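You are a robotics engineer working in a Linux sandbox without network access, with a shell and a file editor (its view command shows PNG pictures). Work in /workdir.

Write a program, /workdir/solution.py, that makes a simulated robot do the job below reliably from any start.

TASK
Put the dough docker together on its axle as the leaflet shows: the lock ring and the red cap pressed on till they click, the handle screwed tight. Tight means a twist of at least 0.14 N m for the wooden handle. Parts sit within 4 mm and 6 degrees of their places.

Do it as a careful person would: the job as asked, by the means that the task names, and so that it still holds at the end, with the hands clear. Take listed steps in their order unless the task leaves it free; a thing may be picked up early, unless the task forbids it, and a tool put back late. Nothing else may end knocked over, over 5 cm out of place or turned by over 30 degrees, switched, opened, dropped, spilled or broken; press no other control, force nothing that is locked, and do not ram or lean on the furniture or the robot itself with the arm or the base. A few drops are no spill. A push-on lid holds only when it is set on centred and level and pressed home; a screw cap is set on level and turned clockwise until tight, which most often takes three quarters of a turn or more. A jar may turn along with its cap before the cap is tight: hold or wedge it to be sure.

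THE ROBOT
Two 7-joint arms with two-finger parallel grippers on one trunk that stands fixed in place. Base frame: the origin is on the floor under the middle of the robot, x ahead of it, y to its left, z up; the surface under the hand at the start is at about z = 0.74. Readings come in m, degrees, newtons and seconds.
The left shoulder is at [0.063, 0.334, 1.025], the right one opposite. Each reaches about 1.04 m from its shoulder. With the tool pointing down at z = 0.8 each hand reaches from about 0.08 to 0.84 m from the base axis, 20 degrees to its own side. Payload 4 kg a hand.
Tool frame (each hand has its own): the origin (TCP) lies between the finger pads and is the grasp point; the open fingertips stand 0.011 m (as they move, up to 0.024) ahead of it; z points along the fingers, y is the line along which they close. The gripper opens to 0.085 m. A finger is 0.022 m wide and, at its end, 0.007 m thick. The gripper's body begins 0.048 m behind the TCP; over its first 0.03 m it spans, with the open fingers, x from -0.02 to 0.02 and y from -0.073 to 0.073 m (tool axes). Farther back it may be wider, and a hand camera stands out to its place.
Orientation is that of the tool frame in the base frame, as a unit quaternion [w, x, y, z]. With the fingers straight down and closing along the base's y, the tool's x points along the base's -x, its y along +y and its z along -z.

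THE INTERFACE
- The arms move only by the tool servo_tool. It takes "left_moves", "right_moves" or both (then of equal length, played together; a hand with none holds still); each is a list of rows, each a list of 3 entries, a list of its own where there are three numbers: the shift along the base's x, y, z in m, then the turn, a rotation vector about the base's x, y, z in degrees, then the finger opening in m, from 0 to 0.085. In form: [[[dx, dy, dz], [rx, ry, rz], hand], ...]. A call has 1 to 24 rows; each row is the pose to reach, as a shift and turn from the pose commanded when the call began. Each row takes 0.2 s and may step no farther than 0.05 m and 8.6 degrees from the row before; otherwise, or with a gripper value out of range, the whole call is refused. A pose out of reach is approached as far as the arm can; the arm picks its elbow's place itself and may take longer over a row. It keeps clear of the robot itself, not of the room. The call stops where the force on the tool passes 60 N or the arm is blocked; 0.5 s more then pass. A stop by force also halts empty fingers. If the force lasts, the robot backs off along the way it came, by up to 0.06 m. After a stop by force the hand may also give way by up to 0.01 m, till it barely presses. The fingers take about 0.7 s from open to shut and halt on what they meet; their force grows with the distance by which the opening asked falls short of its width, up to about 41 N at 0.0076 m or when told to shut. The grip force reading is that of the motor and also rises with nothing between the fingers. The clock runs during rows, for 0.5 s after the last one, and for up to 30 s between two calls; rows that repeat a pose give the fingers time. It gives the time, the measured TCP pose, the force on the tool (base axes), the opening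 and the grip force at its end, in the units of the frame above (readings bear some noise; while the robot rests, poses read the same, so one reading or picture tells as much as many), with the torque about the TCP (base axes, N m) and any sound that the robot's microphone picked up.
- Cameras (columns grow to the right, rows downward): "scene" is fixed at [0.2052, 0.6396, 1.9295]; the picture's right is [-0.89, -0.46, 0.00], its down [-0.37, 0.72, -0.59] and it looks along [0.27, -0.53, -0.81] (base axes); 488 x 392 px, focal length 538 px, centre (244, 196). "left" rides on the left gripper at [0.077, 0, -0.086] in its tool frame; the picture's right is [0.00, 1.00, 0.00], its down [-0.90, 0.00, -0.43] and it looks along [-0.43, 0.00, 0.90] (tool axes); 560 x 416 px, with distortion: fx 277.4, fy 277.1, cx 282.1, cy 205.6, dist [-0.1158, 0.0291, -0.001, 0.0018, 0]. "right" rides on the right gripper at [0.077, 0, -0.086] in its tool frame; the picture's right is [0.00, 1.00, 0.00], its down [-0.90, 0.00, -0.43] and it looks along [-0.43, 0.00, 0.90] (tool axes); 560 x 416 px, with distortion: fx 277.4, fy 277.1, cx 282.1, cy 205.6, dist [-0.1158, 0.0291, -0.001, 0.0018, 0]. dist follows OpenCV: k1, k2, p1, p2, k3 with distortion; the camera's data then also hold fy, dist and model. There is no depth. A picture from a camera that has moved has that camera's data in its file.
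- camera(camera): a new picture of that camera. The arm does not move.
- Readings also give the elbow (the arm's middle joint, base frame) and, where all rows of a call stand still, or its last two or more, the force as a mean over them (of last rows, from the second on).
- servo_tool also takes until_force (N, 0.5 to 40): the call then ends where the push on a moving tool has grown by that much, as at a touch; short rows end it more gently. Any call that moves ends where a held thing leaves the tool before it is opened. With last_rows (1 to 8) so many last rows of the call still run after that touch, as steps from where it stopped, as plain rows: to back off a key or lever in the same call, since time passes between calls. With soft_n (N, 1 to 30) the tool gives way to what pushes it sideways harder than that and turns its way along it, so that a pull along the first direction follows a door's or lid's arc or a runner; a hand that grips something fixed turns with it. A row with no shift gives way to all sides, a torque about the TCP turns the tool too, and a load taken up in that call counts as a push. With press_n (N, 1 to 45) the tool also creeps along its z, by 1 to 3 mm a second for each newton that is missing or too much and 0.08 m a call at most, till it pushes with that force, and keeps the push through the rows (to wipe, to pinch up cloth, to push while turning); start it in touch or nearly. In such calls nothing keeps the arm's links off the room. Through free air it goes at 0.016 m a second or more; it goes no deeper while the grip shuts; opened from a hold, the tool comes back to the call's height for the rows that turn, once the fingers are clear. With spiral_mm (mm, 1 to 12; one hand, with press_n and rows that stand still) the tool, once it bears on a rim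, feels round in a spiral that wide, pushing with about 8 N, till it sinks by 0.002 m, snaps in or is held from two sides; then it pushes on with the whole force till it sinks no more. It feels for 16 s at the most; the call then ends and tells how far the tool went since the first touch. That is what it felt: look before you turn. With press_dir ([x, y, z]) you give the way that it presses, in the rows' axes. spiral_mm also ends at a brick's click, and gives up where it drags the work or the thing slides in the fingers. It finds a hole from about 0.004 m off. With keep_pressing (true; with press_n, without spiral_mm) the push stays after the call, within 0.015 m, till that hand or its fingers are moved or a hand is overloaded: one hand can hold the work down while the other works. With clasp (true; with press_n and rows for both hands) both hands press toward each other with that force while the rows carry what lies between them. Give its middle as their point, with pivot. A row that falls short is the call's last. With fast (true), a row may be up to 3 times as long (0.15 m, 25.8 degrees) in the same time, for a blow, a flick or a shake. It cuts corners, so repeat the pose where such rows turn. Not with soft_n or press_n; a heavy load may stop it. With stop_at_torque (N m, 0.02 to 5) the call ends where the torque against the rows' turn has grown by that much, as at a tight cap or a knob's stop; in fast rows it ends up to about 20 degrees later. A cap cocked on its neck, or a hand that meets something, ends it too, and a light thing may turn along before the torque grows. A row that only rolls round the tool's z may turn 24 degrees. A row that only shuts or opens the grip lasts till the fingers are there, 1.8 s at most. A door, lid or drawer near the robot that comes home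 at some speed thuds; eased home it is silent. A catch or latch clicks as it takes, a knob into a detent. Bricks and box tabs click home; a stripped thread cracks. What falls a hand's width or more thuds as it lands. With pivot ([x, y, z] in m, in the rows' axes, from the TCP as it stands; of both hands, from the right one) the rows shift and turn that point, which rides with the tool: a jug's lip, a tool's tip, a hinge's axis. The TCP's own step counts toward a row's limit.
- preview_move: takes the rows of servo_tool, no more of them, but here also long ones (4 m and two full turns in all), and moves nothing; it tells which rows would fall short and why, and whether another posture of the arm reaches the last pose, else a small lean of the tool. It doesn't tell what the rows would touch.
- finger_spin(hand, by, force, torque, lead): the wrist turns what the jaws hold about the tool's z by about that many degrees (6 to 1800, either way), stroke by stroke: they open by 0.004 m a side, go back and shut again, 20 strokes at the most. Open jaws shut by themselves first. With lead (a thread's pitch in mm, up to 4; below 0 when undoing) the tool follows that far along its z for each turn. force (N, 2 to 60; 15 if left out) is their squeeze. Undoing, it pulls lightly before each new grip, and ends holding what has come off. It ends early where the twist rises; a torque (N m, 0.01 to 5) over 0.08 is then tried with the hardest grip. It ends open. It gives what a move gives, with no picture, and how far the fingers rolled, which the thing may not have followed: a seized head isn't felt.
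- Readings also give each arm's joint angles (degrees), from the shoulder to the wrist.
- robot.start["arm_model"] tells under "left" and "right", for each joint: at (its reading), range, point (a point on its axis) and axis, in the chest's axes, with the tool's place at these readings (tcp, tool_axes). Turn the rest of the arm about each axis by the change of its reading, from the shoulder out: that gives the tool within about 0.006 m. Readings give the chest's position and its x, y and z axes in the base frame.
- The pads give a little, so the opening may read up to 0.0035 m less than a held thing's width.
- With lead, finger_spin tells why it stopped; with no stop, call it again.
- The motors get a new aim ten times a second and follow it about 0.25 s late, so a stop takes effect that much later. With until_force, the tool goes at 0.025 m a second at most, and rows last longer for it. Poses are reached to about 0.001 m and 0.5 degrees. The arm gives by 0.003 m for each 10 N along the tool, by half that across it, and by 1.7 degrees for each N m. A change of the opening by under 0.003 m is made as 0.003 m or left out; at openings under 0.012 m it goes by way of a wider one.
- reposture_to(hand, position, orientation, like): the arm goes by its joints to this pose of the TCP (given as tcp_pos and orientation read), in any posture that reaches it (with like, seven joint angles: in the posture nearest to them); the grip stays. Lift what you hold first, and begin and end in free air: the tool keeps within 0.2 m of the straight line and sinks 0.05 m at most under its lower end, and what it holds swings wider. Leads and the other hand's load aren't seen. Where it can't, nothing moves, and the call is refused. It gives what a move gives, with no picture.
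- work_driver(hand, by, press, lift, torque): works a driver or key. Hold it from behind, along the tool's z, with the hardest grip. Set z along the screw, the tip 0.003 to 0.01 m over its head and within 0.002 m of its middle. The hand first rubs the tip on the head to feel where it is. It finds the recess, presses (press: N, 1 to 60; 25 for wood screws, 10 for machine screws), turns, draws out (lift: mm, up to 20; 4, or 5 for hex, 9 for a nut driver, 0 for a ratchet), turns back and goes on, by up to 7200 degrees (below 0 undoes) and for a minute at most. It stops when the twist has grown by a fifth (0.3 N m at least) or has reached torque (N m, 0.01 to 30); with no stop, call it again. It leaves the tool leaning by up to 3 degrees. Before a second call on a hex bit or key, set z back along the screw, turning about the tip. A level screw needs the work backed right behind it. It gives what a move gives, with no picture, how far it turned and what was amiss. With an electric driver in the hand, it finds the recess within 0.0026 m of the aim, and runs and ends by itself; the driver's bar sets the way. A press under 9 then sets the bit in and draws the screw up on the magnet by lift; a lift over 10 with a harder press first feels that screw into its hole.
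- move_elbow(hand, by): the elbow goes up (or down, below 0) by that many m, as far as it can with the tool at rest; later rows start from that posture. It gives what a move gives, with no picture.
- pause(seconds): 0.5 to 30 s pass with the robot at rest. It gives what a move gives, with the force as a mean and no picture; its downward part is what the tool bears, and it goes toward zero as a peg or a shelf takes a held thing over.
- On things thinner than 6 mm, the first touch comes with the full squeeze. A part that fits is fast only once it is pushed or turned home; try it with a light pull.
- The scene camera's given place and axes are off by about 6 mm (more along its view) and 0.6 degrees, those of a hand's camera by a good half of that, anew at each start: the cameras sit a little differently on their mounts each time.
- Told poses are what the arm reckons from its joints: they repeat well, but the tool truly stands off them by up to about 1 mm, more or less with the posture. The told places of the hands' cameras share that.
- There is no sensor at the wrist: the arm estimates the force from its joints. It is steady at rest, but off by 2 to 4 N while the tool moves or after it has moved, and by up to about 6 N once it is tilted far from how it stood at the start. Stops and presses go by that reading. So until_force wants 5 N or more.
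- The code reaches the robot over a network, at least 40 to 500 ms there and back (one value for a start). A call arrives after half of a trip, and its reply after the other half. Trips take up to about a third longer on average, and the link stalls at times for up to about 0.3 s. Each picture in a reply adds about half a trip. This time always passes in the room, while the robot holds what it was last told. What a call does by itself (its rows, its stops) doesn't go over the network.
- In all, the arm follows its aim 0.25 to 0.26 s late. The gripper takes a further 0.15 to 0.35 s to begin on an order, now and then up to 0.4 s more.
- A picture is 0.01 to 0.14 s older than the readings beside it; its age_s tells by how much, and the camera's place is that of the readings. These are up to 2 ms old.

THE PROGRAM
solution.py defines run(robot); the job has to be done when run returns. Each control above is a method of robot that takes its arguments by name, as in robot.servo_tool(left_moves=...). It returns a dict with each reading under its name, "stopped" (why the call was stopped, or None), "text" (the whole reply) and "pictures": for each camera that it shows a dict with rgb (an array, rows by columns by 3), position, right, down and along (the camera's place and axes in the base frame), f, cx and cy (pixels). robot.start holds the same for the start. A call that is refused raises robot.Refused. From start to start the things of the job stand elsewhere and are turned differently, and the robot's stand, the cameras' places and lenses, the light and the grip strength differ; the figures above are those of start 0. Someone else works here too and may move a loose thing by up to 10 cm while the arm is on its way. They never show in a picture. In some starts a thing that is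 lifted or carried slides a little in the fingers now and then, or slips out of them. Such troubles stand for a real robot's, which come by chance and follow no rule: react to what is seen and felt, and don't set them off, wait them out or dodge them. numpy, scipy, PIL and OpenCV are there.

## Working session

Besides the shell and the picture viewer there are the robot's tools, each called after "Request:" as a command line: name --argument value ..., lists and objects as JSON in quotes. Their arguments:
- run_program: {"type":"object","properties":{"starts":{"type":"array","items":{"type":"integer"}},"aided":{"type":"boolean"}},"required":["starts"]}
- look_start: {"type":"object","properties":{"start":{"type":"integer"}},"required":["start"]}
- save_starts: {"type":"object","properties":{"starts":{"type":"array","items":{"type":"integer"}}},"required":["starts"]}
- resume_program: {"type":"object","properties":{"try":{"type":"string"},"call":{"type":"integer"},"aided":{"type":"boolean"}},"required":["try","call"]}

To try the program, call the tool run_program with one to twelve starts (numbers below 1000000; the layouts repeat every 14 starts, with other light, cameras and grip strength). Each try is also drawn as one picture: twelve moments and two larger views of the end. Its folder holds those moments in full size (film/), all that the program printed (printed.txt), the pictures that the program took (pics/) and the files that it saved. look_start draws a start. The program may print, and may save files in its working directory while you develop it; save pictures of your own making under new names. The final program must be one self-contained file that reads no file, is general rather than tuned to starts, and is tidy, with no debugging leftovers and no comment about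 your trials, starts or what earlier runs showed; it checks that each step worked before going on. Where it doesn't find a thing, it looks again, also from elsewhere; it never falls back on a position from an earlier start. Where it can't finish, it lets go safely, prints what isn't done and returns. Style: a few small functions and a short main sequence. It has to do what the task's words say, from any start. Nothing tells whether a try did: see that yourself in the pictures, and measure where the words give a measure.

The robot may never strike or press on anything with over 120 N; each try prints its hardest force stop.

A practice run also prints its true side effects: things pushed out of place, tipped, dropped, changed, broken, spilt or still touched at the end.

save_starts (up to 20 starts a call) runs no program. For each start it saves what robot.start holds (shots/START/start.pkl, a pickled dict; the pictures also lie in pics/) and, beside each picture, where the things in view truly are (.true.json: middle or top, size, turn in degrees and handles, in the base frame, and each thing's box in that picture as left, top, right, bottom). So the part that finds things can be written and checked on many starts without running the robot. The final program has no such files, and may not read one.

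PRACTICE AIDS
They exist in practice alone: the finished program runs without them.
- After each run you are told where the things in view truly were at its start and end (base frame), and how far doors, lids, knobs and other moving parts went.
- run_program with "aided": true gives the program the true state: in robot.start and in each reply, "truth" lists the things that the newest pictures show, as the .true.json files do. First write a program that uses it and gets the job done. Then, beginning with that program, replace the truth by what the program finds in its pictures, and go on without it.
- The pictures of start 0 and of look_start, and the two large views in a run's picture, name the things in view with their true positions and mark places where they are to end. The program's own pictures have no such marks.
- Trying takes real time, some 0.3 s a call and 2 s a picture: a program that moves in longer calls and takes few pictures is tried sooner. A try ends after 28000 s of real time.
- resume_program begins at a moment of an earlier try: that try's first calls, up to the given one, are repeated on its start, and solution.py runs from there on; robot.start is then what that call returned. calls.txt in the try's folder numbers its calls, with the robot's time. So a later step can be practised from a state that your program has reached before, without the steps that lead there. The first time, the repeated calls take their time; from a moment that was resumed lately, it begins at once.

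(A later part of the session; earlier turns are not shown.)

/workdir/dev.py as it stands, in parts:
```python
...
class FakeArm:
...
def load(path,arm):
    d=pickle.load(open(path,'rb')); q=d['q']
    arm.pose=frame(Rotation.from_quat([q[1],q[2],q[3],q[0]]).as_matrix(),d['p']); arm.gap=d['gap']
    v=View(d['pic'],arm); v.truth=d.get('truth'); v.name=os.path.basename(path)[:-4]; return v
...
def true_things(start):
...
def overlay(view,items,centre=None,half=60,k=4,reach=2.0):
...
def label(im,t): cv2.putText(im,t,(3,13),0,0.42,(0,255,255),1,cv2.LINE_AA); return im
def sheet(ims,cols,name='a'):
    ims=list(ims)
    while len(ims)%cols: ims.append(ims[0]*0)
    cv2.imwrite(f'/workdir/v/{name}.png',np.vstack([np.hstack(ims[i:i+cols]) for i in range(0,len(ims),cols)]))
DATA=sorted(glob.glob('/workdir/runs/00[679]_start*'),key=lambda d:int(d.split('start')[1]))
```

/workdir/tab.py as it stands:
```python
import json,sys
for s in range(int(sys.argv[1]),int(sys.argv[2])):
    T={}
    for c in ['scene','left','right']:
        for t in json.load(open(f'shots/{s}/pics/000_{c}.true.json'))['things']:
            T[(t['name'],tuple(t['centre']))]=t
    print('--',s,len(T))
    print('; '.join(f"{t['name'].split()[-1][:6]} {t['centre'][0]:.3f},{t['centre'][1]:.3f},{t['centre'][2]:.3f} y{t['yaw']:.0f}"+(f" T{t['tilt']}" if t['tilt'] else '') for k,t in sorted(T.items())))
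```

```bash
cd /workdir && cat dev.py lib1.py collect.py t3.py
```

```text
import glob,pickle,json,os,sys,time
import numpy as np
SRC=''.join(open(f).read() for f in sorted(glob.glob('/workdir/src/*.py')))
exec(compile(SRC,'SRC','exec'))
np.set_printoptions(precision=4,suppress=True,linewidth=200)
class FakeArm:
    def __init__(s,name): s.name=name; s.mount_error=np.eye(4)
def load(path,arm):
    d=pickle.load(open(path,'rb')); q=d['q']
    arm.pose=frame(Rotation.from_quat([q[1],q[2],q[3],q[0]]).as_matrix(),d['p']); arm.gap=d['gap']
    v=View(d['pic'],arm); v.truth=d.get('truth'); v.name=os.path.basename(path)[:-4]; return v
NAMES={'brass collar':'collar','square core':'core','spiked wheel':'wheel','spacer ring':'spacer','lock ring':'lock ring','wooden handle':'handle','handle cap':'cap','docker axle':'axle'}
def true_things(start):
    T={}
    for s in (start%14,start%14+14):
      for f in glob.glob(f'/workdir/shots/{s}/pics/*.true.json'):
        for t in json.load(open(f))['things']:
            if t['name'] in NAMES: T[(NAMES[t['name']],tuple(t['centre']))]=t
    if not any(k[0]=='axle' for k in T):
        c,y={10:([0.682,0.091,0.856],-87),12:([0.677,-0.153,0.856],-99)}[start%14]; T[('axle',tuple(c))]=dict(centre=c,yaw=y,tilt=0)
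    return [(k[0],t) for k,t in T.items()]
def true_pose(kind,t):
    if kind=='handle' and t['tilt']>80: return frame(turn(t['yaw']*UP)@turn([0,90,0]),t['centre'])
    return upright(t['centre'],t['yaw'])
def overlay(view,items,centre=None,half=60,k=4,reach=2.0):
    c=view.project(items[0][1][:3,3] if centre is None else centre); o=np.rint(c-half).astype(int)
    M=np.array([[k,0,-k*o[0]],[0,k,-k*o[1]]],float)
    im=cv2.warpAffine(view.lens['rgb'][...,::-1].copy(),M,(2*half*k,2*half*k),flags=cv2.INTER_CUBIC)
    m=cv2.warpAffine(view.clear,M,(2*half*k,2*half*k)); cs,_=cv2.findContours(m,cv2.RETR_LIST,cv2.CHAIN_APPROX_NONE); cv2.drawContours(im,cs,-1,(255,128,0),1)
    for shape,pose in items:
        P,cr,off,cl=match_edges(view,shape,pose,reach)
        for p,f,w in zip(view.project(P),off,cl):
            good=w*np.exp(-(f/1.3)**2)>0.4
            cv2.circle(im,tuple(np.rint((p-o)*k*4).astype(int)),4,(0,255,0) if good else (255,0,255),-1,cv2.LINE_AA,2)
    return im
def label(im,t): cv2.putText(im,t,(3,13),0,0.42,(0,255,255),1,cv2.LINE_AA); return im
def sheet(ims,cols,name='a'):
    ims=list(ims)
    while len(ims)%cols: ims.append(ims[0]*0)
    cv2.imwrite(f'/workdir/v/{name}.png',np.vstack([np.hstack(ims[i:i+cols]) for i in range(0,len(ims),cols)]))
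DATA=sorted(glob.glob('/workdir/runs/00[679]_start*'),key=lambda d:int(d.split('start')[1]))
import numpy as np, cv2, pickle
from scipy.spatial.transform import Rotation as Rot
np.set_printoptions(precision=4,suppress=True,linewidth=200)
def Rq(q): return Rot.from_quat([q[1],q[2],q[3],q[0]])
def tool(az,tilt):
    return Rot.from_euler('z',az,degrees=True)*Rot.from_euler('y',-tilt,degrees=True)*Rot.from_matrix([[1,0,0],[0,-1,0],[0,0,-1]])
def tip(gap): return 0.0245-0.057*(1-np.sqrt(1-((gap/2-0.005)/0.057)**2))
class Arm:
    st=None
    def __init__(s,robot,h):
        s.r=robot;s.h=h;Arm.st=robot.start;s.gap=0.085 if s.get('finger_gap')>0.08 else (0 if s.get('grip_force')>10 else s.get('finger_gap')); s.cp=s.p; s.cR=s.R
    def get(s,k): return Arm.st[s.h+'_'+k]
    @property
    def p(s): return np.array(s.get('tcp_pos'))
    @property
    def R(s): return Rq(s.get('orientation'))
    def rows(s,rows,**kw):
        Arm.st=s.r.servo_tool(**{s.h+'_moves':[[[float(x) for x in a],[float(x) for x in b],float(c)] for a,b,c in rows]},**kw)
        s.cp=s.cp+rows[-1][0]; s.cR=Rot.from_rotvec(rows[-1][1],degrees=True)*s.cR
        if Arm.st['stopped'] or np.linalg.norm(s.cp-s.p)>0.004 or 'press_n' in kw: s.cp=s.p; s.cR=s.R
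        return Arm.st
    def go(s,p=None,R=None,gap=None,step=0.04,hold=0,**kw):
        if gap is not None: s.gap=gap
        p=s.cp if p is None else np.array(p,float); R=s.cR if R is None else R
        while True:
            d=p-s.cp; w=(R*s.cR.inv()).as_rotvec(degrees=True)
            n=max(1,int(np.ceil(max(np.linalg.norm(d)/step,np.linalg.norm(w)/8))))
            rows=[[d*min(i,n)/n,w*min(i,n)/n,s.gap] for i in range(1,min(n+hold,24)+1)]
            s.rows(rows,**kw)
            if n<=24 or Arm.st['stopped']: return Arm.st
    def by(s,d,**kw): return s.go(s.cp+np.array(d),**kw)
    def pic(s,name=None):
        r=s.r.camera(camera=s.h); p=r['pictures'][s.h]
        if name: pickle.dump(dict(pic=p,p=s.p,q=s.get('orientation'),gap=s.get('finger_gap'),truth=r.get('truth')),open(name+'.pkl','wb'))
        return p
    def say(s,t=''):
        print(t,'t',Arm.st['t'],'p',s.p,'err',(s.p-s.cp)*1000,'rerr',(s.R*s.cR.inv()).as_rotvec(degrees=True).round(2),'F',s.get('force'),'M',s.get('moment'),'gap',s.get('finger_gap'),s.get('grip_force'),(Arm.st['stopped'] or '')[:90],{k:v for k,v in Arm.st.items() if not k.startswith(('left','right','chest','stopped')) and k not in('t','text','stopped','truth','pictures','arm_model')} or '')
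def truth(name,near=None):
    T=[t for t in Arm.st['truth'] if t['name']==name]
    if near is not None: T.sort(key=lambda t:np.linalg.norm(np.array(t['centre'][:2])-near[:2]))
    return T[0]
def grasp_pose(c,floor,width,az,tilt,xo=-0.002,clear=0.0015):
    R=tool(az,tilt); corner=R.apply([-0.011,0,tip(width)])
    u=np.array([np.cos(np.radians(az)),np.sin(np.radians(az)),0])
    h=corner@u-xo
    p=np.array([c[0],c[1],floor+clear-corner[2]])-u*h
    return p,R
def wrap(a,m): return (a+m/2)%m-m/2
def brief():
    st=Arm.st
    return [l for l in st['text'].split('\n') if not l.startswith(('left','right','chest','t:','truth'))]
def show(name,near=None):
    t=truth(name,near); print('   truth',name,t['centre'],t['yaw'],t['tilt'],t['foot_top_z'])
AX=np.array([0.639,-0.065,0.961])
def pick(a,name,near,width,h,az,tilt=20,xo=-0.004,floor=0.752,open_=0.02):
    t=truth(name,np.array(near)); c=np.array(t['centre'])
    p,R=grasp_pose(c,floor,width,az,tilt,xo=xo)
    a.go(np.r_[a.cp[:2],1.02]); a.go(np.r_[p[:2],1.02],R,gap=min(0.085,width+open_)); a.go(p+[0,0,0.02]); a.go(p,step=0.01)
    a.go(gap=0); a.say('shut '+name)
    off=a.R.inv().apply(np.r_[c[:2],0.752]-a.p)
    a.go(np.r_[a.cp[:2],a.cp[2]+0.27])
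    return off,t['yaw']-az
def thread(a,off,az,z0,z1,tag,tilt=20,release=True,width=0.03):
    R=tool(az,tilt); o=R.apply(off)
    t=truth('docker axle'); 
    T=AX-o
    a.go(T+[0,0,0.03],R); u=np.array([np.cos(np.radians(az)),np.sin(np.radians(az)),0])
    a.go(T+[0,0,0.006]-u*0.04); a.pic(tag+'_beside'); a.go(T+[0,0,0.006]); a.pic(tag+'_above')
    for k in range(3):
        a.go(np.r_[a.cp[:2],z1-o[2]],step=0.005,until_force=6); a.say(f'{tag} down bottom={a.p[2]+o[2]:.4f}')
        if not Arm.st['stopped'] or a.p[2]+o[2]<z0-0.006: break
        a.rows([[[0,0,0],[0,0,0],0]]*2,press_n=8,spiral_mm=3,press_dir=[0,0,-1]); a.say(f'{tag} spiral bottom={a.p[2]+o[2]:.4f}')
    if release:
        a.go(gap=min(0.085,width+0.012)); a.say('open'); a.pic(tag+'_open')
        a.go(np.r_[a.cp[:2],1.03])
def home(a): a.go([0.45,0.35 if a.h=='left' else -0.38,1.03],tool(0,20))
import numpy as np, cv2, pickle
from scipy.spatial.transform import Rotation as Rot
np.set_printoptions(precision=4,suppress=True,linewidth=200)
def Rq(q): return Rot.from_quat([q[1],q[2],q[3],q[0]])
def tool(az,tilt):
    return Rot.from_euler('z',az,degrees=True)*Rot.from_euler('y',-tilt,degrees=True)*Rot.from_matrix([[1,0,0],[0,-1,0],[0,0,-1]])
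def tip(gap): return 0.0245-0.057*(1-np.sqrt(1-((gap/2-0.005)/0.057)**2))
class Arm:
    st=None
    def __init__(s,robot,h):
        s.r=robot;s.h=h;Arm.st=robot.start;s.gap=0.085 if s.get('finger_gap')>0.08 else (0 if s.get('grip_force')>10 else s.get('finger_gap')); s.cp=s.p; s.cR=s.R
    def get(s,k): return Arm.st[s.h+'_'+k]
    @property
    def p(s): return np.array(s.get('tcp_pos'))
    @property
    def R(s): return Rq(s.get('orientation'))
    def rows(s,rows,**kw):
        Arm.st=s.r.servo_tool(**{s.h+'_moves':[[[float(x) for x in a],[float(x) for x in b],float(c)] for a,b,c in rows]},**kw)
        s.cp=s.cp+rows[-1][0]; s.cR=Rot.from_rotvec(rows[-1][1],degrees=True)*s.cR
        if Arm.st['stopped'] or np.linalg.norm(s.cp-s.p)>0.004 or 'press_n' in kw: s.cp=s.p; s.cR=s.R
        return Arm.st
    def go(s,p=None,R=None,gap=None,step=0.04,hold=0,**kw):
        if gap is not None: s.gap=gap
        p=s.cp if p is None else np.array(p,float); R=s.cR if R is None else R
        while True:
            d=p-s.cp; w=(R*s.cR.inv()).as_rotvec(degrees=True)
            n=max(1,int(np.ceil(max(np.linalg.norm(d)/step,np.linalg.norm(w)/8))))
            rows=[[d*min(i,n)/n,w*min(i,n)/n,s.gap] for i in range(1,min(n+hold,24)+1)]
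            s.rows(rows,**kw)
            if n<=24 or Arm.st['stopped']: return Arm.st
    def by(s,d,**kw): return s.go(s.cp+np.array(d),**kw)
    def pic(s,name=None):
        r=s.r.camera(camera=s.h); p=r['pictures'][s.h]
        if name: pickle.dump(dict(pic=p,p=s.p,q=s.get('orientation'),gap=s.get('finger_gap'),truth=r.get('truth')),open(name+'.pkl','wb'))
        return p
    def say(s,t=''):
        print(t,'t',Arm.st['t'],'p',s.p,'err',(s.p-s.cp)*1000,'rerr',(s.R*s.cR.inv()).as_rotvec(degrees=True).round(2),'F',s.get('force'),'M',s.get('moment'),'gap',s.get('finger_gap'),s.get('grip_force'),(Arm.st['stopped'] or '')[:90],{k:v for k,v in Arm.st.items() if not k.startswith(('left','right','chest','stopped')) and k not in('t','text','stopped','truth','pictures','arm_model')} or '')
def truth(name,near=None):
    T=[t for t in Arm.st['truth'] if t['name']==name]
    if near is not None: T.sort(key=lambda t:np.linalg.norm(np.array(t['centre'][:2])-near[:2]))
    return T[0]
def grasp_pose(c,floor,width,az,tilt,xo=-0.002,clear=0.0015):
    R=tool(az,tilt); corner=R.apply([-0.011,0,tip(width)])
    u=np.array([np.cos(np.radians(az)),np.sin(np.radians(az)),0])
    h=corner@u-xo
    p=np.array([c[0],c[1],floor+clear-corner[2]])-u*h
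    return p,R
def wrap(a,m): return (a+m/2)%m-m/2
def brief():
    st=Arm.st
    return [l for l in st['text'].split('\n') if not l.startswith(('left','right','chest','t:','truth'))]
def show(name,near=None):
    t=truth(name,near); print('   truth',name,t['centre'],t['yaw'],t['tilt'],t['foot_top_z'])
AX=np.array([0.639,-0.065,0.961])
def pick(a,name,near,width,h,az,tilt=20,xo=-0.004,floor=0.752,open_=0.02):
    t=truth(name,np.array(near)); c=np.array(t['centre'])
    p,R=grasp_pose(c,floor,width,az,tilt,xo=xo)
    a.go(np.r_[a.cp[:2],1.02]); a.go(np.r_[p[:2],1.02],R,gap=min(0.085,width+open_)); a.go(p+[0,0,0.02]); a.go(p,step=0.01)
    a.go(gap=0); a.say('shut '+name)
    off=a.R.inv().apply(np.r_[c[:2],0.752]-a.p)
    a.go(np.r_[a.cp[:2],a.cp[2]+0.27])
    return off,t['yaw']-az
def thread(a,off,az,z0,z1,tag,tilt=20,release=True,width=0.03):
    R=tool(az,tilt); o=R.apply(off)
    t=truth('docker axle'); 
    T=AX-o
    a.go(T+[0,0,0.03],R); u=np.array([np.cos(np.radians(az)),np.sin(np.radians(az)),0])
    a.go(T+[0,0,0.006]-u*0.04); a.pic(tag+'_beside'); a.go(T+[0,0,0.006]); a.pic(tag+'_above')
    for k in range(3):
        a.go(np.r_[a.cp[:2],z1-o[2]],step=0.005,until_force=6); a.say(f'{tag} down bottom={a.p[2]+o[2]:.4f}')
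        if not Arm.st['stopped'] or a.p[2]+o[2]<z0-0.006: break
        a.rows([[[0,0,0],[0,0,0],0]]*2,press_n=8,spiral_mm=3,press_dir=[0,0,-1]); a.say(f'{tag} spiral bottom={a.p[2]+o[2]:.4f}')
    if release:
        a.go(gap=min(0.085,width+0.012)); a.say('open'); a.pic(tag+'_open')
        a.go(np.r_[a.cp[:2],1.03])
def home(a): a.go([0.45,0.35 if a.h=='left' else -0.38,1.03],tool(0,20))
SURVEY=[(0.58,0.32,1.08,0,20),(0.60,0.16,1.04,-65,25),(0.58,0.05,1.08,0,20),(0.56,0.10,1.06,55,25),(0.42,0.15,1.02,-10,35)]
def park(a):
    s=1 if a.h=='left' else -1
    a.go([0.36,0.48*s,1.08],tool(20*s,20))
def run(robot):
    a=Arm(robot,'right'); l=Arm(robot,'left')
    T=robot.start['truth']
    for m,s in((l,1),(a,-1)):
        m.go([0.36,0.48*s,1.12])
        q=tool(20*s,20).as_quat()
        Arm.st=robot.reposture_to(hand=m.h,position=[0.36,0.48*s,1.08],orientation=[q[3],q[0],q[1],q[2]],like=[-25,0,0,115,0,45,0])
        m.cp=m.p;m.cR=m.R; print(m.get('joint angles'),m.p,Arm.st['t'])
    seen={}
    def note():
        for t in Arm.st.get('truth',[]): seen[(t['name'],round(t['centre'][0]/0.03),round(t['centre'][1]/0.03))]=t
    for m,s in((l,1),(a,-1)):
        for i,(x,y,z,az,ti) in enumerate(SURVEY):
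            m.go([x,y*s,z],tool(az*s,ti)); m.pic(f'sv_{m.h}{i}'); m.go(); note()
            if np.linalg.norm(m.p-[x,y*s,z])>0.003: print('short',m.h,i,m.p)
        park(m)
    ax=np.array(truth('docker axle')['centre']) if any(t['name']=='docker axle' for t in Arm.st['truth']) else [np.array(t['centre']) for t in seen.values() if t['name']=='docker axle'][0]
    done=set(); todo=[]
    for t in seen.values():
        k=t['name']
        if k=='docker axle' or (k in done and not 5<t['tilt']<175): continue
        done.add(k); todo.append(t)
    for m,s in((l,1),(a,-1)):
        for j,t in enumerate(todo):
            c=np.array(t['centre'])
            if c[1]*s<=0: continue
            az=np.degrees(np.arctan2(c[1]-0.33*s,c[0]-0.06))
            R=tool(az,20); u=np.array([np.cos(np.radians(az)),np.sin(np.radians(az)),0])
            p=c-0.04*u; near=min(np.linalg.norm((p-u*k-ax)[:2]) for k in (-0.05,0,0.06))<0.12
            p[2]=1.0 if near else 0.90
            m.go(np.r_[m.cp[:2],1.02]); m.go(np.r_[p[:2],1.02],R); m.go(p); m.pic(f'hv{j}_{m.h}a')
            m.go(np.r_[m.cp[:2],1.02 if near else 0.92]); m.go(p+[-0.07,0.04*s,0.02],tool(az,30)); m.pic(f'hv{j}_{m.h}b')
        m.go(np.r_[m.cp[:2],1.04]); park(m)
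    m=l if ax[1]>0 else a; s=1 if m is l else -1
    az=np.degrees(np.arctan2(ax[1]-0.33*s,ax[0]-0.06)); u=np.array([np.cos(np.radians(az)),np.sin(np.radians(az)),0])
    for i,(b,sd) in enumerate([(0.03,0),(0.08,0.03),(0.0,-0.04)]):
        m.go(np.r_[ax[:2],0.995]-b*u+sd*np.array([-u[1],u[0],0]),tool(az,20)); m.pic(f'ax{i}_{m.h}')
    park(m)
from dev import *
out={}; ims=[]
for d in DATA:
    st=int(d.split('start')[1]); arms={h:FakeArm(h) for h in('left','right')}
    V=[load(f'{d}/sv_{h}{i}.pkl',arms[h]) for h in arms for i in range(5)]
    t0=time.time(); n=calibrate(V); dt=time.time()-t0
    print(st,n[0],round(n[1],2),round(dt,1),end=' ')
    for h,a in arms.items():
        print(h[0],(a.mount_error[:3,3]*1000).round(1),turn_between(np.eye(4),a.mount_error).round(2),end=' ')
        E=[]
        for k,t in true_things(st):
            if k in('wheel','spacer') and t['tilt']==0:
                vs=[v for v in V if v.arm is a]; p0=true_pose(k,t); p=fit(vs,SHAPES[k],p0,FLAT)
                if support(vs,SHAPES[k],p)>0.6: E.append(p[:2,3]-p0[:2,3])
        print('err',(np.mean(E,0)*1000).round(1),end=' ')
        v=[v for v in V if v.arm is a][2]
        for sg in (-1,1):
            P=np.array([[0.011,sg*v.gap/2,fingertip(v.gap)],[0.011,sg*(v.gap/2+0.007),fingertip(v.gap)],[-0.011,sg*v.gap/2,fingertip(v.gap)]])
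            uv=v.project(carry(v.tool,P)); o=uv[0]-[10,8]; k=4
            im=cv2.warpAffine(v.lens['rgb'][...,::-1].copy(),np.array([[k,0,-k*o[0]-sg*30+30],[0,k,-k*o[1]]]),(140,150),flags=cv2.INTER_CUBIC)
            for q in uv: cv2.circle(im,tuple(np.rint((q-o)*k+[30-sg*30,0]).astype(int)),2,(0,255,0),-1)
            ims.append(label(im,f'{st}{h[0]}'))
    print(); out[d]={h:a.mount_error for h,a in arms.items()}
pickle.dump(out,open('cal.pkl','wb')); sheet(ims,12)
```

View /workdir/start0/pics/000_scene.png

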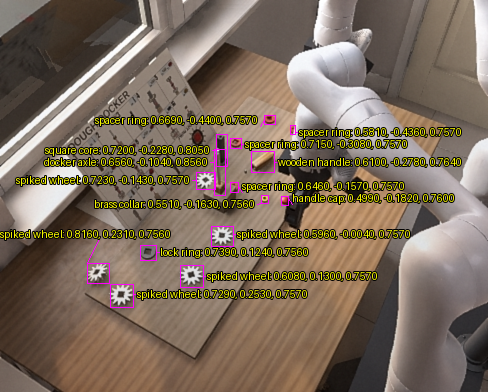

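```bash
cd /workdir && cat mont.py && ls runs runs/004_start0 runs/005_start1 runs/003_start0 runs/007_start0 && python3 tab.py 0 2
```

```text
import pickle,cv2,sys,numpy as np
# mont.py out dir scale cols crop(x0,y0,x1,y1|all) names...
out,dr,k,cols,crop=sys.argv[1:6]; k=float(k); cols=int(cols); ims=[]
for n in sys.argv[6:]:
    if n.endswith('.png'): im=cv2.imread(f'{dr}/{n}')
    else: im=pickle.load(open(f'{dr}/{n}.pkl','rb'))['pic']['rgb'][...,::-1].copy()
    if crop!='all':
        x0,y0,x1,y1=map(int,crop.split(',')); im=im[y0:y1,x0:x1]
    im=cv2.resize(im,None,fx=k,fy=k,interpolation=cv2.INTER_CUBIC)
    cv2.putText(im,n,(3,14),0,0.5,(0,255,255),1); ims.append(im)
while len(ims)%cols: ims.append(ims[0]*0)
cv2.imwrite(f'v/{out}.png',np.vstack([np.hstack(ims[i:i+cols]) for i in range(0,len(ims),cols)]))
runs:
002_start0
003_start0
004_start0
005_start1
006_start2
007_start0
007_start3
007_start4
007_start5
007_start6
007_start8
008_start1
009_start11
009_start13
009_start24
009_start26
009_start7
009_start9

runs/003_start0:
blk0.pkl
calls.txt
cap.pkl
col.pkl
colflip.pkl
core0.pkl
core1.pkl
film
film.png
gap0.pkl
gap20.pkl
gap40.pkl
gap60.pkl
han0.pkl
han1.pkl
lock.pkl
pics
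printed.txt
solution.py
spa.pkl
sv0.pkl
sv1.pkl
sv2.pkl
sv3.pkl
tip0.pkl
tip1.pkl
wheel.pkl
wtilt.pkl

runs/004_start0:
above.pkl
beside.pkl
calls.txt
end.pkl
film
film.png
pics
pre.pkl
printed.txt
shut.pkl
solution.py
up.pkl

runs/005_start1:
c1_above.pkl
c1_beside.pkl
c1_open.pkl
calls.txt
core_above.pkl
core_open.pkl
core_up.pkl
film
film.png
pics
printed.txt
s1_above.pkl
s1_beside.pkl
s1_open.pkl
solution.py
w1_above.pkl
w1_beside.pkl
w1_open.pkl

runs/007_start0:
ax0_right.pkl
ax1_right.pkl
ax2_right.pkl
calls.txt
film
film.png
hv0_righta.pkl
hv0_rightb.pkl
hv1_righta.pkl
hv1_rightb.pkl
hv2_righta.pkl
hv2_rightb.pkl
hv3_righta.pkl
hv3_rightb.pkl
hv4_lefta.pkl
hv4_leftb.pkl
hv5_lefta.pkl
hv5_leftb.pkl
hv6_righta.pkl
hv6_rightb.pkl
hv7_righta.pkl
hv7_rightb.pkl
pics
printed.txt
solution.py
sv_left0.pkl
sv_left1.pkl
sv_left2.pkl
sv_left3.pkl
sv_left4.pkl
sv_right0.pkl
sv_right1.pkl
sv_right2.pkl
sv_right3.pkl
sv_right4.pkl
-- 0 16
collar 0.439,-0.289,0.744 y-52 T180; collar 0.551,-0.163,0.756 y-151; axle 0.656,-0.104,0.856 y-93; cap 0.499,-0.182,0.760 y-86; ring 0.739,0.124,0.756 y21; ring 0.581,-0.436,0.757 y67; ring 0.646,-0.157,0.757 y39; ring 0.669,-0.440,0.757 y-146; ring 0.715,-0.308,0.757 y-93; wheel 0.596,-0.004,0.757 y21; wheel 0.608,0.130,0.757 y-134; wheel 0.723,-0.143,0.757 y-23; wheel 0.729,0.253,0.757 y114; wheel 0.816,0.231,0.756 y10 T25; core 0.720,-0.228,0.805 y-93; handle 0.610,-0.278,0.764 y-111 T91
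-- 1 16
collar 0.502,-0.376,0.756 y-139; collar 0.503,-0.208,0.756 y-109; axle 0.639,-0.065,0.856 y-92; cap 0.516,-0.102,0.760 y-161; ring 0.604,0.304,0.756 y74; ring 0.565,-0.415,0.757 y-142; ring 0.587,-0.080,0.757 y-10; ring 0.661,-0.230,0.757 y-109; ring 0.694,-0.339,0.757 y-51; wheel 0.614,0.089,0.757 y125; wheel 0.617,0.200,0.757 y-93; wheel 0.713,0.157,0.757 y-92; wheel 0.727,-0.004,0.757 y-57; wheel 0.760,0.264,0.757 y127; core 0.723,-0.221,0.805 y-137; handle 0.572,-0.232,0.764 y34 T91
```

```bash
cd /workdir && python3 mont.py a runs/005_start1 0.9 3 all c1_beside c1_above core_up core_above w1_beside s1_beside
```

```text
(no output)
```

View /workdir/v/a.png

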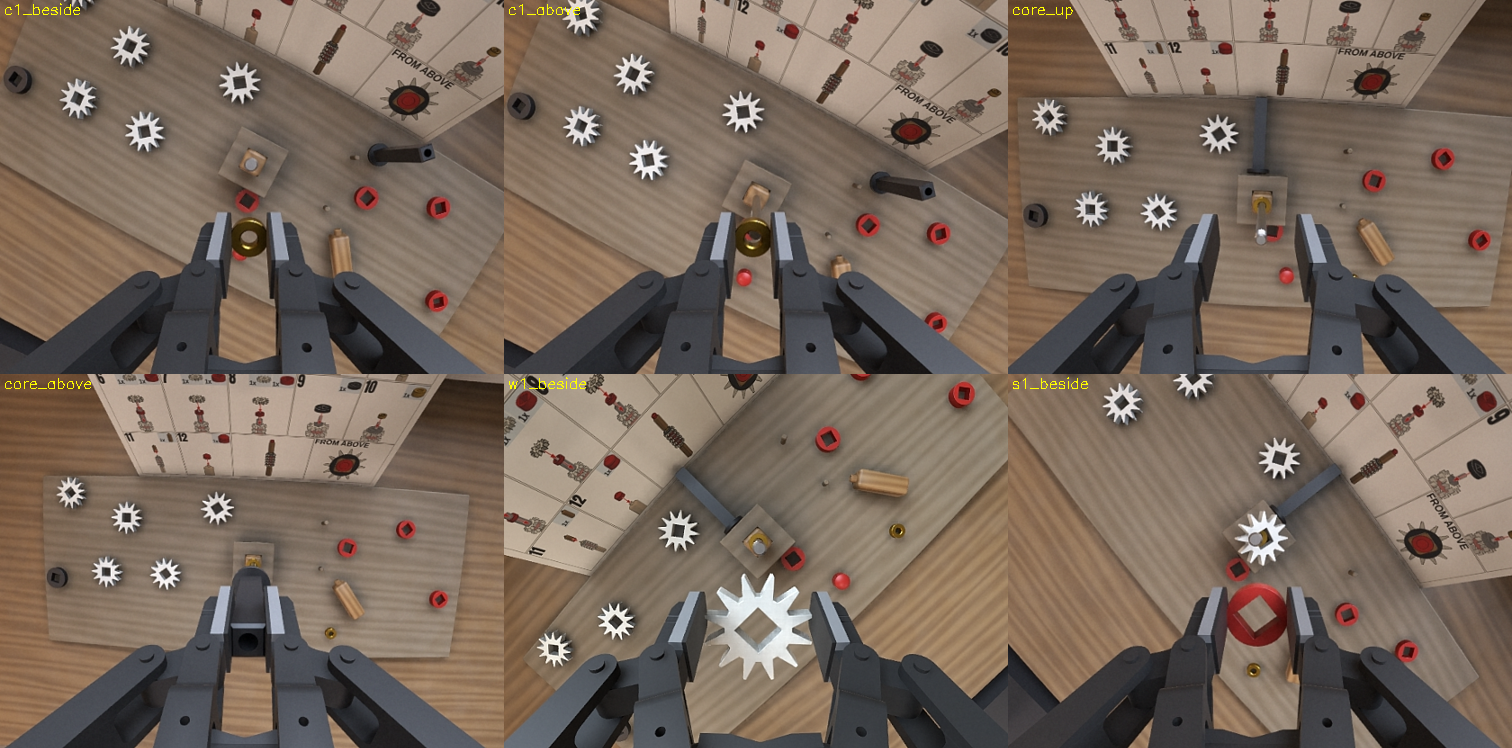

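```bash
cd /workdir && cut -c1-260 runs/005_start1/printed.txt | head -40; cut -c1-230 runs/004_start0/printed.txt | head -50; python3 - <<'E'
import glob,json
S={}
for s in range(20):
    for f in glob.glob(f'shots/{s}/pics/*.true.json'):
        for t in json.load(open(f))['things']:
            if t['tilt']>3: S.setdefault(t['name'],set()).add((s%14,t['tilt']))
for k,v in S.items(): print(k,sorted(v))
E
```

```text
shut brass collar t 19.8 p [ 0.5002 -0.3756  0.7802] err [0.1677 0.4    0.1218] rerr [-0.09 -0.15 -0.13] F [2.3, -0.9, 1.6] M [0.22, 0.5, 0.19] gap 0.0187 40.9  
c1 down bottom=0.8852 t 31.7 p [ 0.6376 -0.0658  0.9134] err [ 0.3138 -0.3872  0.1948] rerr [-0.05 -0.07 -0.02] F [1.3, -1.5, 1.9] M [0.28, 0.32, 0.25] gap 0.0187 40.7  
open t 33.0 p [ 0.6375 -0.0659  0.9134] err [ 0.2138 -0.4872  0.1948] rerr [-0.05 -0.07 -0.02] F [1.2, -1.1, 2.1] M [0.24, 0.31, 0.25] gap 0.032 0.1  
   truth brass collar [0.638, -0.066, 0.831] -120.0 0 [0.827, 0.835]
shut square core t 42.2 p [ 0.7229 -0.2209  0.8555] err [-0.0884  0.1108  0.2895] rerr [ 0.13  0.14 -0.1 ] F [0.3, -0.4, 1.3] M [0.12, 0.39, -0.01] gap 0.016 41.0  
core above t 47.5 p [ 0.6391 -0.0641  1.0846] err [0.123  0.4184 0.101 ] rerr [-0.25 -0.15  0.07] F [0.5, -1.3, 1.9] M [0.34, 0.4, 0.25] gap 0.016 41.1  
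core down bottom=0.9611 t 50.3 p [ 0.6393 -0.0638  1.0646] err [0. 0. 0.] rerr [0. 0. 0.] F [0.5, -1.2, 2.2] M [0.23, 0.29, 0.28] gap 0.016 41.2 stopped in row 2 (right hand): the force on the tool changed by as much as was asked; the  
spiral bottom=0.9612 t 67.6 p [ 0.6415 -0.0645  1.0647] err [0. 0. 0.] rerr [0. 0. 0.] F [0.3, -0.2, 8.1] M [0.0, 0.62, 0.0] gap 0.016 40.4  {'the right tool went since the first touch': [0.0022, 0.0002, 0.0001]}
core down bottom=0.9612 t 68.8 p [ 0.6418 -0.0648  1.0647] err [0. 0. 0.] rerr [0. 0. 0.] F [0.6, -0.7, 2.2] M [0.11, 0.4, 0.01] gap 0.016 41.3 stopped in row 2 (right hand): the force on the tool changed by as much as was asked; the  
spiral bottom=0.9612 t 86.2 p [ 0.6439 -0.0649  1.0647] err [0. 0. 0.] rerr [0. 0. 0.] F [0.6, -0.7, 8.7] M [0.31, 0.5, 0.2] gap 0.016 40.5  {'the right tool went since the first touch': [0.0022, -0.0003, 0.0001]}
core down bottom=0.9612 t 87.4 p [ 0.6441 -0.0648  1.0647] err [0. 0. 0.] rerr [0. 0. 0.] F [1.1, 0.3, 2.7] M [0.08, 0.42, 0.14] gap 0.016 40.8 stopped in row 2 (right hand): the force on the tool changed by as much as was asked; the  
spiral bottom=0.9614 t 104.7 p [ 0.6463 -0.0645  1.0649] err [0. 0. 0.] rerr [0. 0. 0.] F [1.6, -1.5, 9.1] M [0.32, 0.95, 0.01] gap 0.016 40.9  {'the right tool went since the first touch': [0.0023, 0.0, 0.0001]}
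   truth square core [0.725, -0.062, 0.764] -93.0 94 [0.745, 0.783]
   truth docker axle [0.638, -0.065, 0.856] -92.0 0 [0.752, 0.961]
shut spiked wheel t 122.0 p [0.6177 0.088  0.7761] err [ 0.2135 -0.3852  0.1649] rerr [ 0.13 -0.01  0.  ] F [0.5, -1.4, -1.4] M [0.1, 0.08, -0.08] gap 0.0544 41.2  
w1 down bottom=0.8879 t 135.4 p [ 0.6424 -0.0686  0.912 ] err [0. 0. 0.] rerr [0. 0. 0.] F [0.1, 0.1, 0.3] M [0.01, 0.1, -0.08] gap 0.0544 40.7 stopped in row 19 (left hand): the force on the tool changed by as much as was asked; the  
open t 136.7 p [ 0.641  -0.0688  0.9119] err [-1.4 -0.2 -0.1] rerr [ 0.51  0.27 -0.08] F [1.3, 0.1, -0.2] M [0.06, 0.28, -0.14] gap 0.068 0.0  
   truth spiked wheel [0.64, -0.069, 0.838] 77.0 23 [0.818, 0.858]
   truth square core [0.725, -0.062, 0.764] -93.0 94 [0.745, 0.783]
shut spacer ring t 151.2 p [ 0.5635 -0.4154  0.7799] err [ 0.1764 -0.4     0.6222] rerr [ 0.15 -0.04 -0.21] F [1.5, -1.3, 0.9] M [0.45, 0.4, 0.13] gap 0.0317 40.8  
s1 down bottom=0.8754 t 166.3 p [ 0.6384 -0.067   0.9033] err [ 0.1219 -0.6649  0.3981] rerr [ 0.04 -0.11  0.06] F [2.0, -2.5, 1.1] M [0.46, 0.41, 0.25] gap 0.0317 41.0  
open t 167.6 p [ 0.6383 -0.067   0.9033] err [ 0.0219 -0.6649  0.3981] rerr [ 0.04 -0.11  0.06] F [2.0, -2.4, 1.3] M [0.44, 0.4, 0.25] gap 0.0445 0.2  
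   truth spacer ring [0.641, -0.068, 0.849] -98.0 23 [0.835, 0.862]
   truth square core [0.725, -0.062, 0.764] -93.0 94 [0.745, 0.783]
arr t 14.0 p [ 0.5997 -0.1498  1.0295] err [-0.3  0.2 -0.5] rerr [ 0.02  0.01 -0.23] F [-0.3, -1.0, 0.3] M [0.22, -0.04, -0.05] gap 0.0853 0.1  
again t 14.8 p [ 0.5997 -0.1499  1.0296] err [-0.3  0.1 -0.4] rerr [ 0.02  0.01 -0.23] F [0.1, -1.0, 0.4] M [0.21, 0.02, -0.04] gap 0.0853 0.0  
pause t 17.4 p [ 0.5997 -0.1499  1.0296] err [-0.3  0.1 -0.4] rerr [ 0.02  0.01 -0.23] F [0.1, -1.0, 0.4] M [0.22, 0.01, -0.05] gap 0.0853 0.1  
[0.0003, 0, 0] t 18.2 p [ 0.5997 -0.1499  1.0296] err [-0.6  0.1 -0.4] rerr [ 0.02  0.01 -0.23] F [0.1, -0.9, 0.3] M [0.2, 0.02, -0.05] gap 0.0853 0.1  
[0.0003, 0, 0] t 19.0 p [ 0.6009 -0.1505  1.0298] err [ 0.3 -0.5 -0.2] rerr [ 0.02  0.01 -0.23] F [0.6, -0.5, 1.0] M [0.1, 0.16, -0.07] gap 0.0853 0.1  
[0.0003, 0, 0] t 19.7 p [ 0.6009 -0.1505  1.03  ] err [ 0.  -0.5  0. ] rerr [ 0.02  0.01 -0.23] F [0.5, -0.7, 1.1] M [0.12, 0.15, -0.06] gap 0.0853 0.0  
[-0.0003, 0, 0] t 20.5 p [ 0.6009 -0.1505  1.03  ] err [ 0.3 -0.5  0. ] rerr [ 0.02  0.01 -0.23] F [0.6, -0.6, 1.1] M [0.12, 0.16, -0.06] gap 0.0853 0.1  
[-0.0003, 0, 0] t 21.3 p [ 0.6009 -0.1505  1.0299] err [ 0.6 -0.5 -0.1] rerr [ 0.02  0.01 -0.23] F [0.7, -0.6, 1.1] M [0.12, 0.18, -0.06] gap 0.0853 0.1  
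[-0.0003, 0, 0] t 22.1 p [ 0.5996 -0.15    1.0298] err [-0.4  0.  -0.2] rerr [ 0.02  0.01 -0.23] F [0.7, -1.1, 0.9] M [0.24, 0.13, -0.06] gap 0.0853 0.1  
[0, 0.0003, 0] t 22.9 p [ 0.5996 -0.15    1.0296] err [-0.4 -0.3 -0.4] rerr [ 0.02  0.01 -0.23] F [0.6, -1.1, 0.9] M [0.24, 0.12, -0.07] gap 0.0853 0.3  
[0, 0.0003, 0] t 23.6 p [ 0.5997 -0.1501  1.0296] err [-0.3 -0.7 -0.4] rerr [ 0.02  0.01 -0.23] F [0.6, -1.0, 0.9] M [0.24, 0.12, -0.07] gap 0.0853 0.1  
[0, 0.0003, 0] t 24.4 p [ 0.5997 -0.1501  1.0297] err [-0.3 -1.  -0.3] rerr [ 0.02  0.01 -0.23] F [0.6, -1.1, 1.0] M [0.25, 0.12, -0.07] gap 0.0853 0.2  
[0, -0.0003, 0] t 25.2 p [ 0.5996 -0.1501  1.0296] err [-0.4 -0.7 -0.4] rerr [ 0.02  0.01 -0.23] F [0.5, -1.2, 0.9] M [0.26, 0.11, -0.06] gap 0.0853 0.1  
[0, -0.0003, 0] t 26.0 p [ 0.5997 -0.1501  1.0296] err [-0.3 -0.4 -0.4] rerr [ 0.02  0.01 -0.23] F [0.4, -1.1, 0.9] M [0.24, 0.1, -0.07] gap 0.0853 0.0  
[0, -0.0003, 0] t 26.8 p [ 0.5996 -0.1501  1.0296] err [-0.4 -0.1 -0.4] rerr [ 0.02  0.01 -0.23] F [0.6, -1.0, 1.0] M [0.23, 0.13, -0.08] gap 0.0853 0.1  
[0, 0, -0.001] t 27.5 p [ 0.5997 -0.15    1.0286] err [-0.3  0.  -0.4] rerr [ 0.02  0.01 -0.23] F [0.5, -1.6, 0.9] M [0.28, 0.1, 0.0] gap 0.0853 0.0  
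[0, 0, -0.001] t 28.3 p [ 0.5997 -0.15    1.0276] err [-0.3  0.  -0.4] rerr [ 0.02  0.01 -0.23] F [0.2, -0.5, 0.7] M [0.09, 0.08, -0.03] gap 0.0853 0.0  
[0, 0, -0.001] t 29.1 p [ 0.5995 -0.1501  1.0266] err [-0.5 -0.1 -0.4] rerr [ 0.02  0.01 -0.23] F [0.8, -0.3, 1.1] M [0.01, 0.17, 0.02] gap 0.0853 0.1  
[0, 0, -0.01] t 29.9 p [ 0.5998 -0.1496  1.0169] err [-0.2  0.4 -0.1] rerr [ 0.02  0.01 -0.23] F [1.6, -0.7, 1.2] M [0.12, 0.24, 0.05] gap 0.0853 0.1  
[0, 0, 0.01] t 30.9 p [ 0.5993 -0.1504  1.0268] err [-0.7 -0.4 -0.2] rerr [ 0.09 -0.09  0.12] F [1.2, -0.2, 0.8] M [-0.02, 0.33, -0.08] gap 0.0853 0.1  
[0.01, 0, 0] t 31.6 p [ 0.6099 -0.15    1.0272] err [-0.1  0.   0.2] rerr [0.05 0.01 0.23] F [-0.3, -0.7, 1.2] M [0.0, -0.02, -0.11] gap 0.0853 0.1  
[-0.01, 0, 0] t 32.4 p [ 0.5997 -0.1503  1.026 ] err [-0.3 -0.3 -1. ] rerr [ 0.09 -0.09  0.12] F [0.9, -0.5, 0.2] M [0.17, 0.13, 0.0] gap 0.0853 0.1  
[0, 0.01, 0] t 33.2 p [ 0.6002 -0.1403  1.0265] err [ 0.2 -0.3 -0.5] rerr [-0.06 -0.01  0.22] F [2.2, -0.9, 1.0] M [0.05, 0.33, 0.0] gap 0.0853 0.0  
[0, -0.01, 0] t 34.0 p [ 0.6    -0.1501  1.0264] err [ 0.  -0.1 -0.6] rerr [ 0.08 -0.12  0.25] F [0.9, 0.4, 1.0] M [-0.09, 0.32, 0.08] gap 0.0853 0.1  
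down t 37.6 p [ 0.5476 -0.1639  0.7799] err [-0.6113  0.115  -0.1782] rerr [0.07 0.02 0.12] F [1.1, -0.6, 0.7] M [0.12, 0.17, 0.05] gap 0.0454 0.1  
shut t 39.5 p [ 0.5477 -0.1643  0.7801] err [-0.5113 -0.285   0.0218] rerr [0.05 0.01 0.23] F [0.7, 0.2, 0.0] M [0.0, 0.09, 0.03] gap 0.0194 41.1  
over 0 0 t 44.7 p [ 0.6524 -0.1056  0.9916] err [-0.3 -0.3 -0.5] rerr [0.05 0.01 0.23] F [1.5, -0.3, 1.4] M [-0.02, 0.22, 0.02] gap 0.0194 40.7  
   down t 46.7 p [ 0.6524 -0.1056  0.9799] err [-0.3 -0.3 -0.2] rerr [0.05 0.01 0.23] F [1.9, -1.2, 0.5] M [0.13, 0.3, 0.24] gap 0.0194 40.9  
   depth [-0.3 -0.3 -9.2]
over 1 0 t 48.2 p [ 0.6538 -0.1052  0.9915] err [ 0.1  0.1 -0.6] rerr [0.05 0.01 0.23] F [1.2, -0.8, 0.2] M [0.1, 0.12, 0.05] gap 0.0194 40.6  
   down t 50.2 p [ 0.6532 -0.1054  0.9801] err [-0.5 -0.1  0. ] rerr [0.05 0.01 0.23] F [1.6, 0.1, 0.3] M [0.07, 0.24, 0.17] gap 0.0194 40.6  
   depth [ 0.5 -0.1 -9. ]
over -1 0 t 51.8 p [ 0.6518 -0.1052  0.9919] err [ 0.1  0.1 -0.2] rerr [0.05 0.01 0.23] F [0.6, -0.8, -0.6] M [0.24, 0.1, 0.02] gap 0.0194 41.1  
   down t 53.8 p [ 0.6515 -0.106   0.9801] err [-0.2 -0.7  0. ] rerr [0.05 0.01 0.23] F [0.3, 1.0, 1.3] M [-0.03, 0.16, 0.02] gap 0.0194 40.6  
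   depth [-1.2 -0.7 -9. ]
over 0 1 t 55.3 p [ 0.6523 -0.104   0.992 ] err [-0.4  0.3 -0.1] rerr [0.05 0.01 0.23] F [0.4, -0.4, 1.0] M [0.17, 0.08, 0.03] gap 0.0194 41.4  
   down t 57.2 p [ 0.6529 -0.1042  0.988 ] err [0. 0. 0.] rerr [0. 0. 0.] F [0.8, 0.2, 1.0] M [0.06, 0.29, 0.04] gap 0.0194 40.4 stopped in row 6 (right hand): the force on the tool changed by as much as was asked; the commanded p
   depth [ 0.2  1.1 -1.1]
over 0 -1 t 58.7 p [ 0.6525 -0.1074  0.9929] err [-0.2 -1.1  0.8] rerr [-0.19  0.44 -0.03] F [1.5, 0.7, 0.7] M [-0.06, 0.32, 0.1] gap 0.0194 40.9  
   down t 60.7 p [ 0.6521 -0.107   0.981 ] err [-0.6 -0.7  0.9] rerr [-0.28  0.43 -0.16] F [1.4, -1.0, 1.5] M [0.15, 0.35, 0.09] gap 0.0194 41.1  
   depth [-0.6 -1.7 -8.1]
over 2 0 t 62.3 p [ 0.6544 -0.1058  0.9928] err [-0.3 -0.5  0.7] rerr [-0.19  0.44 -0.03] F [2.5, -0.7, 1.6] M [0.08, 0.46, 0.08] gap 0.0194 40.6  
   down t 64.2 p [ 0.6547 -0.1059  0.9802] err [ 0.  -0.6  0.1] rerr [-0.28  0.43 -0.16] F [0.2, 0.4, 1.8] M [-0.08, 0.19, 0.15] gap 0.0194 40.9  
   depth [ 2.  -0.6 -8.9]
over -2 0 t 65.8 p [ 0.6502 -0.1062  0.9929] err [-0.5 -0.9  0.8] rerr [-0.28  0.43 -0.16] F [0.3, 0.1, 0.3] M [-0.01, 0.08, 0.03] gap 0.0194 40.4  
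   down t 67.7 p [ 0.6509 -0.1055  0.9888] err [0. 0. 0.] rerr [0. 0. 0.] F [0.8, -0.3, 0.9] M [0.07, 0.17, 0.1] gap 0.0194 40.6 stopped in row 7 (right hand): the force on the tool changed by as much as was asked; the commanded p
   depth [-1.8 -0.2 -0.3]
over 0 2 t 69.3 p [ 0.6521 -0.1038  0.9923] err [-0.6 -0.5  0.2] rerr [0. 0. 0.] F [-0.1, -0.2, 1.1] M [0.03, 0.13, 0.04] gap 0.0194 40.6  
   down t 71.2 p [ 0.6519 -0.1035  0.9802] err [-0.8 -0.2  0.1] rerr [0. 0. 0.] F [0.3, -0.1, 0.6] M [0.06, 0.14, 0.05] gap 0.0194 40.8  
   depth [-0.8  1.8 -8.9]
brass collar [(0, 180), (6, 49), (8, 48), (10, 180)]
spiked wheel [(0, 25), (2, 22), (3, 21), (4, 26), (6, 19), (6, 22), (8, 18), (8, 20), (11, 25), (13, 20)]
wooden handle [(0, 91), (1, 91), (2, 91), (3, 91), (4, 91), (5, 91), (6, 91), (7, 91), (8, 91), (9, 91), (10, 91), (11, 91), (12, 91), (13, 91)]
spacer ring [(2, 40), (7, 37), (8, 44)]
lock ring [(9, 36), (11, 38)]
```

```bash
cd /workdir && cat kin.py | head -40; python3 - <<'E'
import pickle,numpy as np
for s in (0,1,5,17):
    d=pickle.load(open(f'shots/{s}/start.pkl','rb'))
    print(s,{k:v for k,v in d.items() if k.startswith('chest')}, d['left_tcp_pos'],d['right_tcp_pos'])
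print(d['arm_model']['left'])
print(list(d))
E
```

```text
from lib0 import *
d=pickle.load(open('shots/0/start.pkl','rb'))
for h in ['left','right']:
    m=d['arm_model'][h]
    P=np.array(m['point']);A=np.array(m['axis'])
    def fk(q):
        R=Rot.identity();t=np.zeros(3);pts=[]
        for i in range(7):
            pts.append(R.apply(P[i])+t)
            Ri=Rot.from_rotvec(A[i]/np.linalg.norm(A[i])*np.radians(q[i]-m['at'][i]))
            t=t+R.apply(P[i]-Ri.apply(P[i])); R=R*Ri
        return R.apply(m['tcp'])+t, R.as_matrix()@np.array(m['tool_axes']).T, np.array(pts)
    for q in ([0]*7,[0,60,0,2,0,90,0]):
        p,R,pts=fk(q); print(h,q,p.round(4),'\n',R.round(2),'\n',pts.round(4), np.linalg.norm(pts[5]-pts[1]))
0 {'chest position': [-0.0001, 0.0001, 1.0248], 'chest axes': [[1.0, 0.0001, 0.0], [-0.0001, 1.0, 0.0], [0.0, 0.0, 1.0]]} [0.3692, 0.072, 1.1351] [0.4694, -0.2739, 1.0908]
1 {'chest position': [0.0001, 0.0001, 1.0249], 'chest axes': [[1.0, 0.0002, 0.0], [-0.0002, 1.0, 0.0], [0.0, 0.0, 1.0]]} [0.4464, 0.1079, 1.1169] [0.4914, -0.2321, 1.0381]
5 {'chest position': [-0.0001, -0.0002, 1.0248], 'chest axes': [[1.0, 0.0, 0.0], [0.0, 1.0, 0.0], [0.0, 0.0, 1.0]]} [0.4501, 0.0941, 1.0752] [0.3941, -0.2371, 1.1115]
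17 {'chest position': [0.0001, -0.0, 1.0247], 'chest axes': [[1.0, 0.0, 0.0], [0.0, 1.0, 0.0], [0.0, 0.0, 1.0]]} [0.423, 0.1802, 1.0885] [0.4311, -0.16, 1.0631]
{'at': [-23.85, 22.99, -68.23, 84.71, 21.32, 86.58, 135.99], 'range': [[-175.0, 175.0], [-126.0, 126.0], [-175.0, 175.0], [2.0, 145.0], [-175.0, 175.0], [-117.0, 117.0], [-175.0, 175.0]], 'point': [[0.06, 0.33, -0.1284], [0.0578, 0.3349, 0.0], [0.1304, 0.374, 0.1937], [0.2015, 0.4028, 0.3896], [0.3471, 0.2539, 0.3796], [0.4231, 0.1803, 0.3733], [0.423, 0.1802, 0.2058]], 'axis': [[0.0, 0.0, -1.0], [-0.4044, 0.9146, 0.0], [0.3572, 0.158, 0.9206], [0.6319, 0.685, -0.3627], [0.7179, -0.6937, -0.0594], [0.6949, 0.7191, 0.0003], [0.0004, 0.0, -1.0]], 'slides': [False, False, False, False, False, False, False], 'tcp': [0.423, 0.1802, 0.0638], 'tool_axes': [[-1.0, 0.0001, -0.0004], [0.0001, 1.0, 0.0], [0.0004, 0.0, -1.0]]}
['stopped', 'text', 't', 'left_tcp_pos', 'left_orientation', 'left_force', 'left_moment', 'left_finger_gap', 'left_grip_force', 'left_joint angles', 'left_elbow', 'right_tcp_pos', 'right_orientation', 'right_force', 'right_moment', 'right_finger_gap', 'right_grip_force', 'right_joint angles', 'right_elbow', 'chest position', 'chest axes', 'pictures', 'arm_model']
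```

```bash
cd /workdir && cat > t4.py <<'E'
from dev import *
cal=pickle.load(open('cal.pkl','rb')); ims=[]
for d in DATA:
    st=int(d.split('start')[1]); ax=[t for k,t in true_things(st) if k=='axle'][0]
    for f in sorted(glob.glob(d+'/ax[01]*.pkl')):
        h=f.split('_')[-1][:-4]; a=FakeArm(h); a.mount_error=cal[d][h]; v=load(f,a)
        c=np.r_[ax['centre'][:2],0.961 if 'ax0' in f else 0.90]
        ims.append(label(overlay(v,[],centre=c,half=48,k=2),f'{st}{h[0]}'))
sheet(ims,8)
E
python3 t4.py
```

```text
(no output)
```

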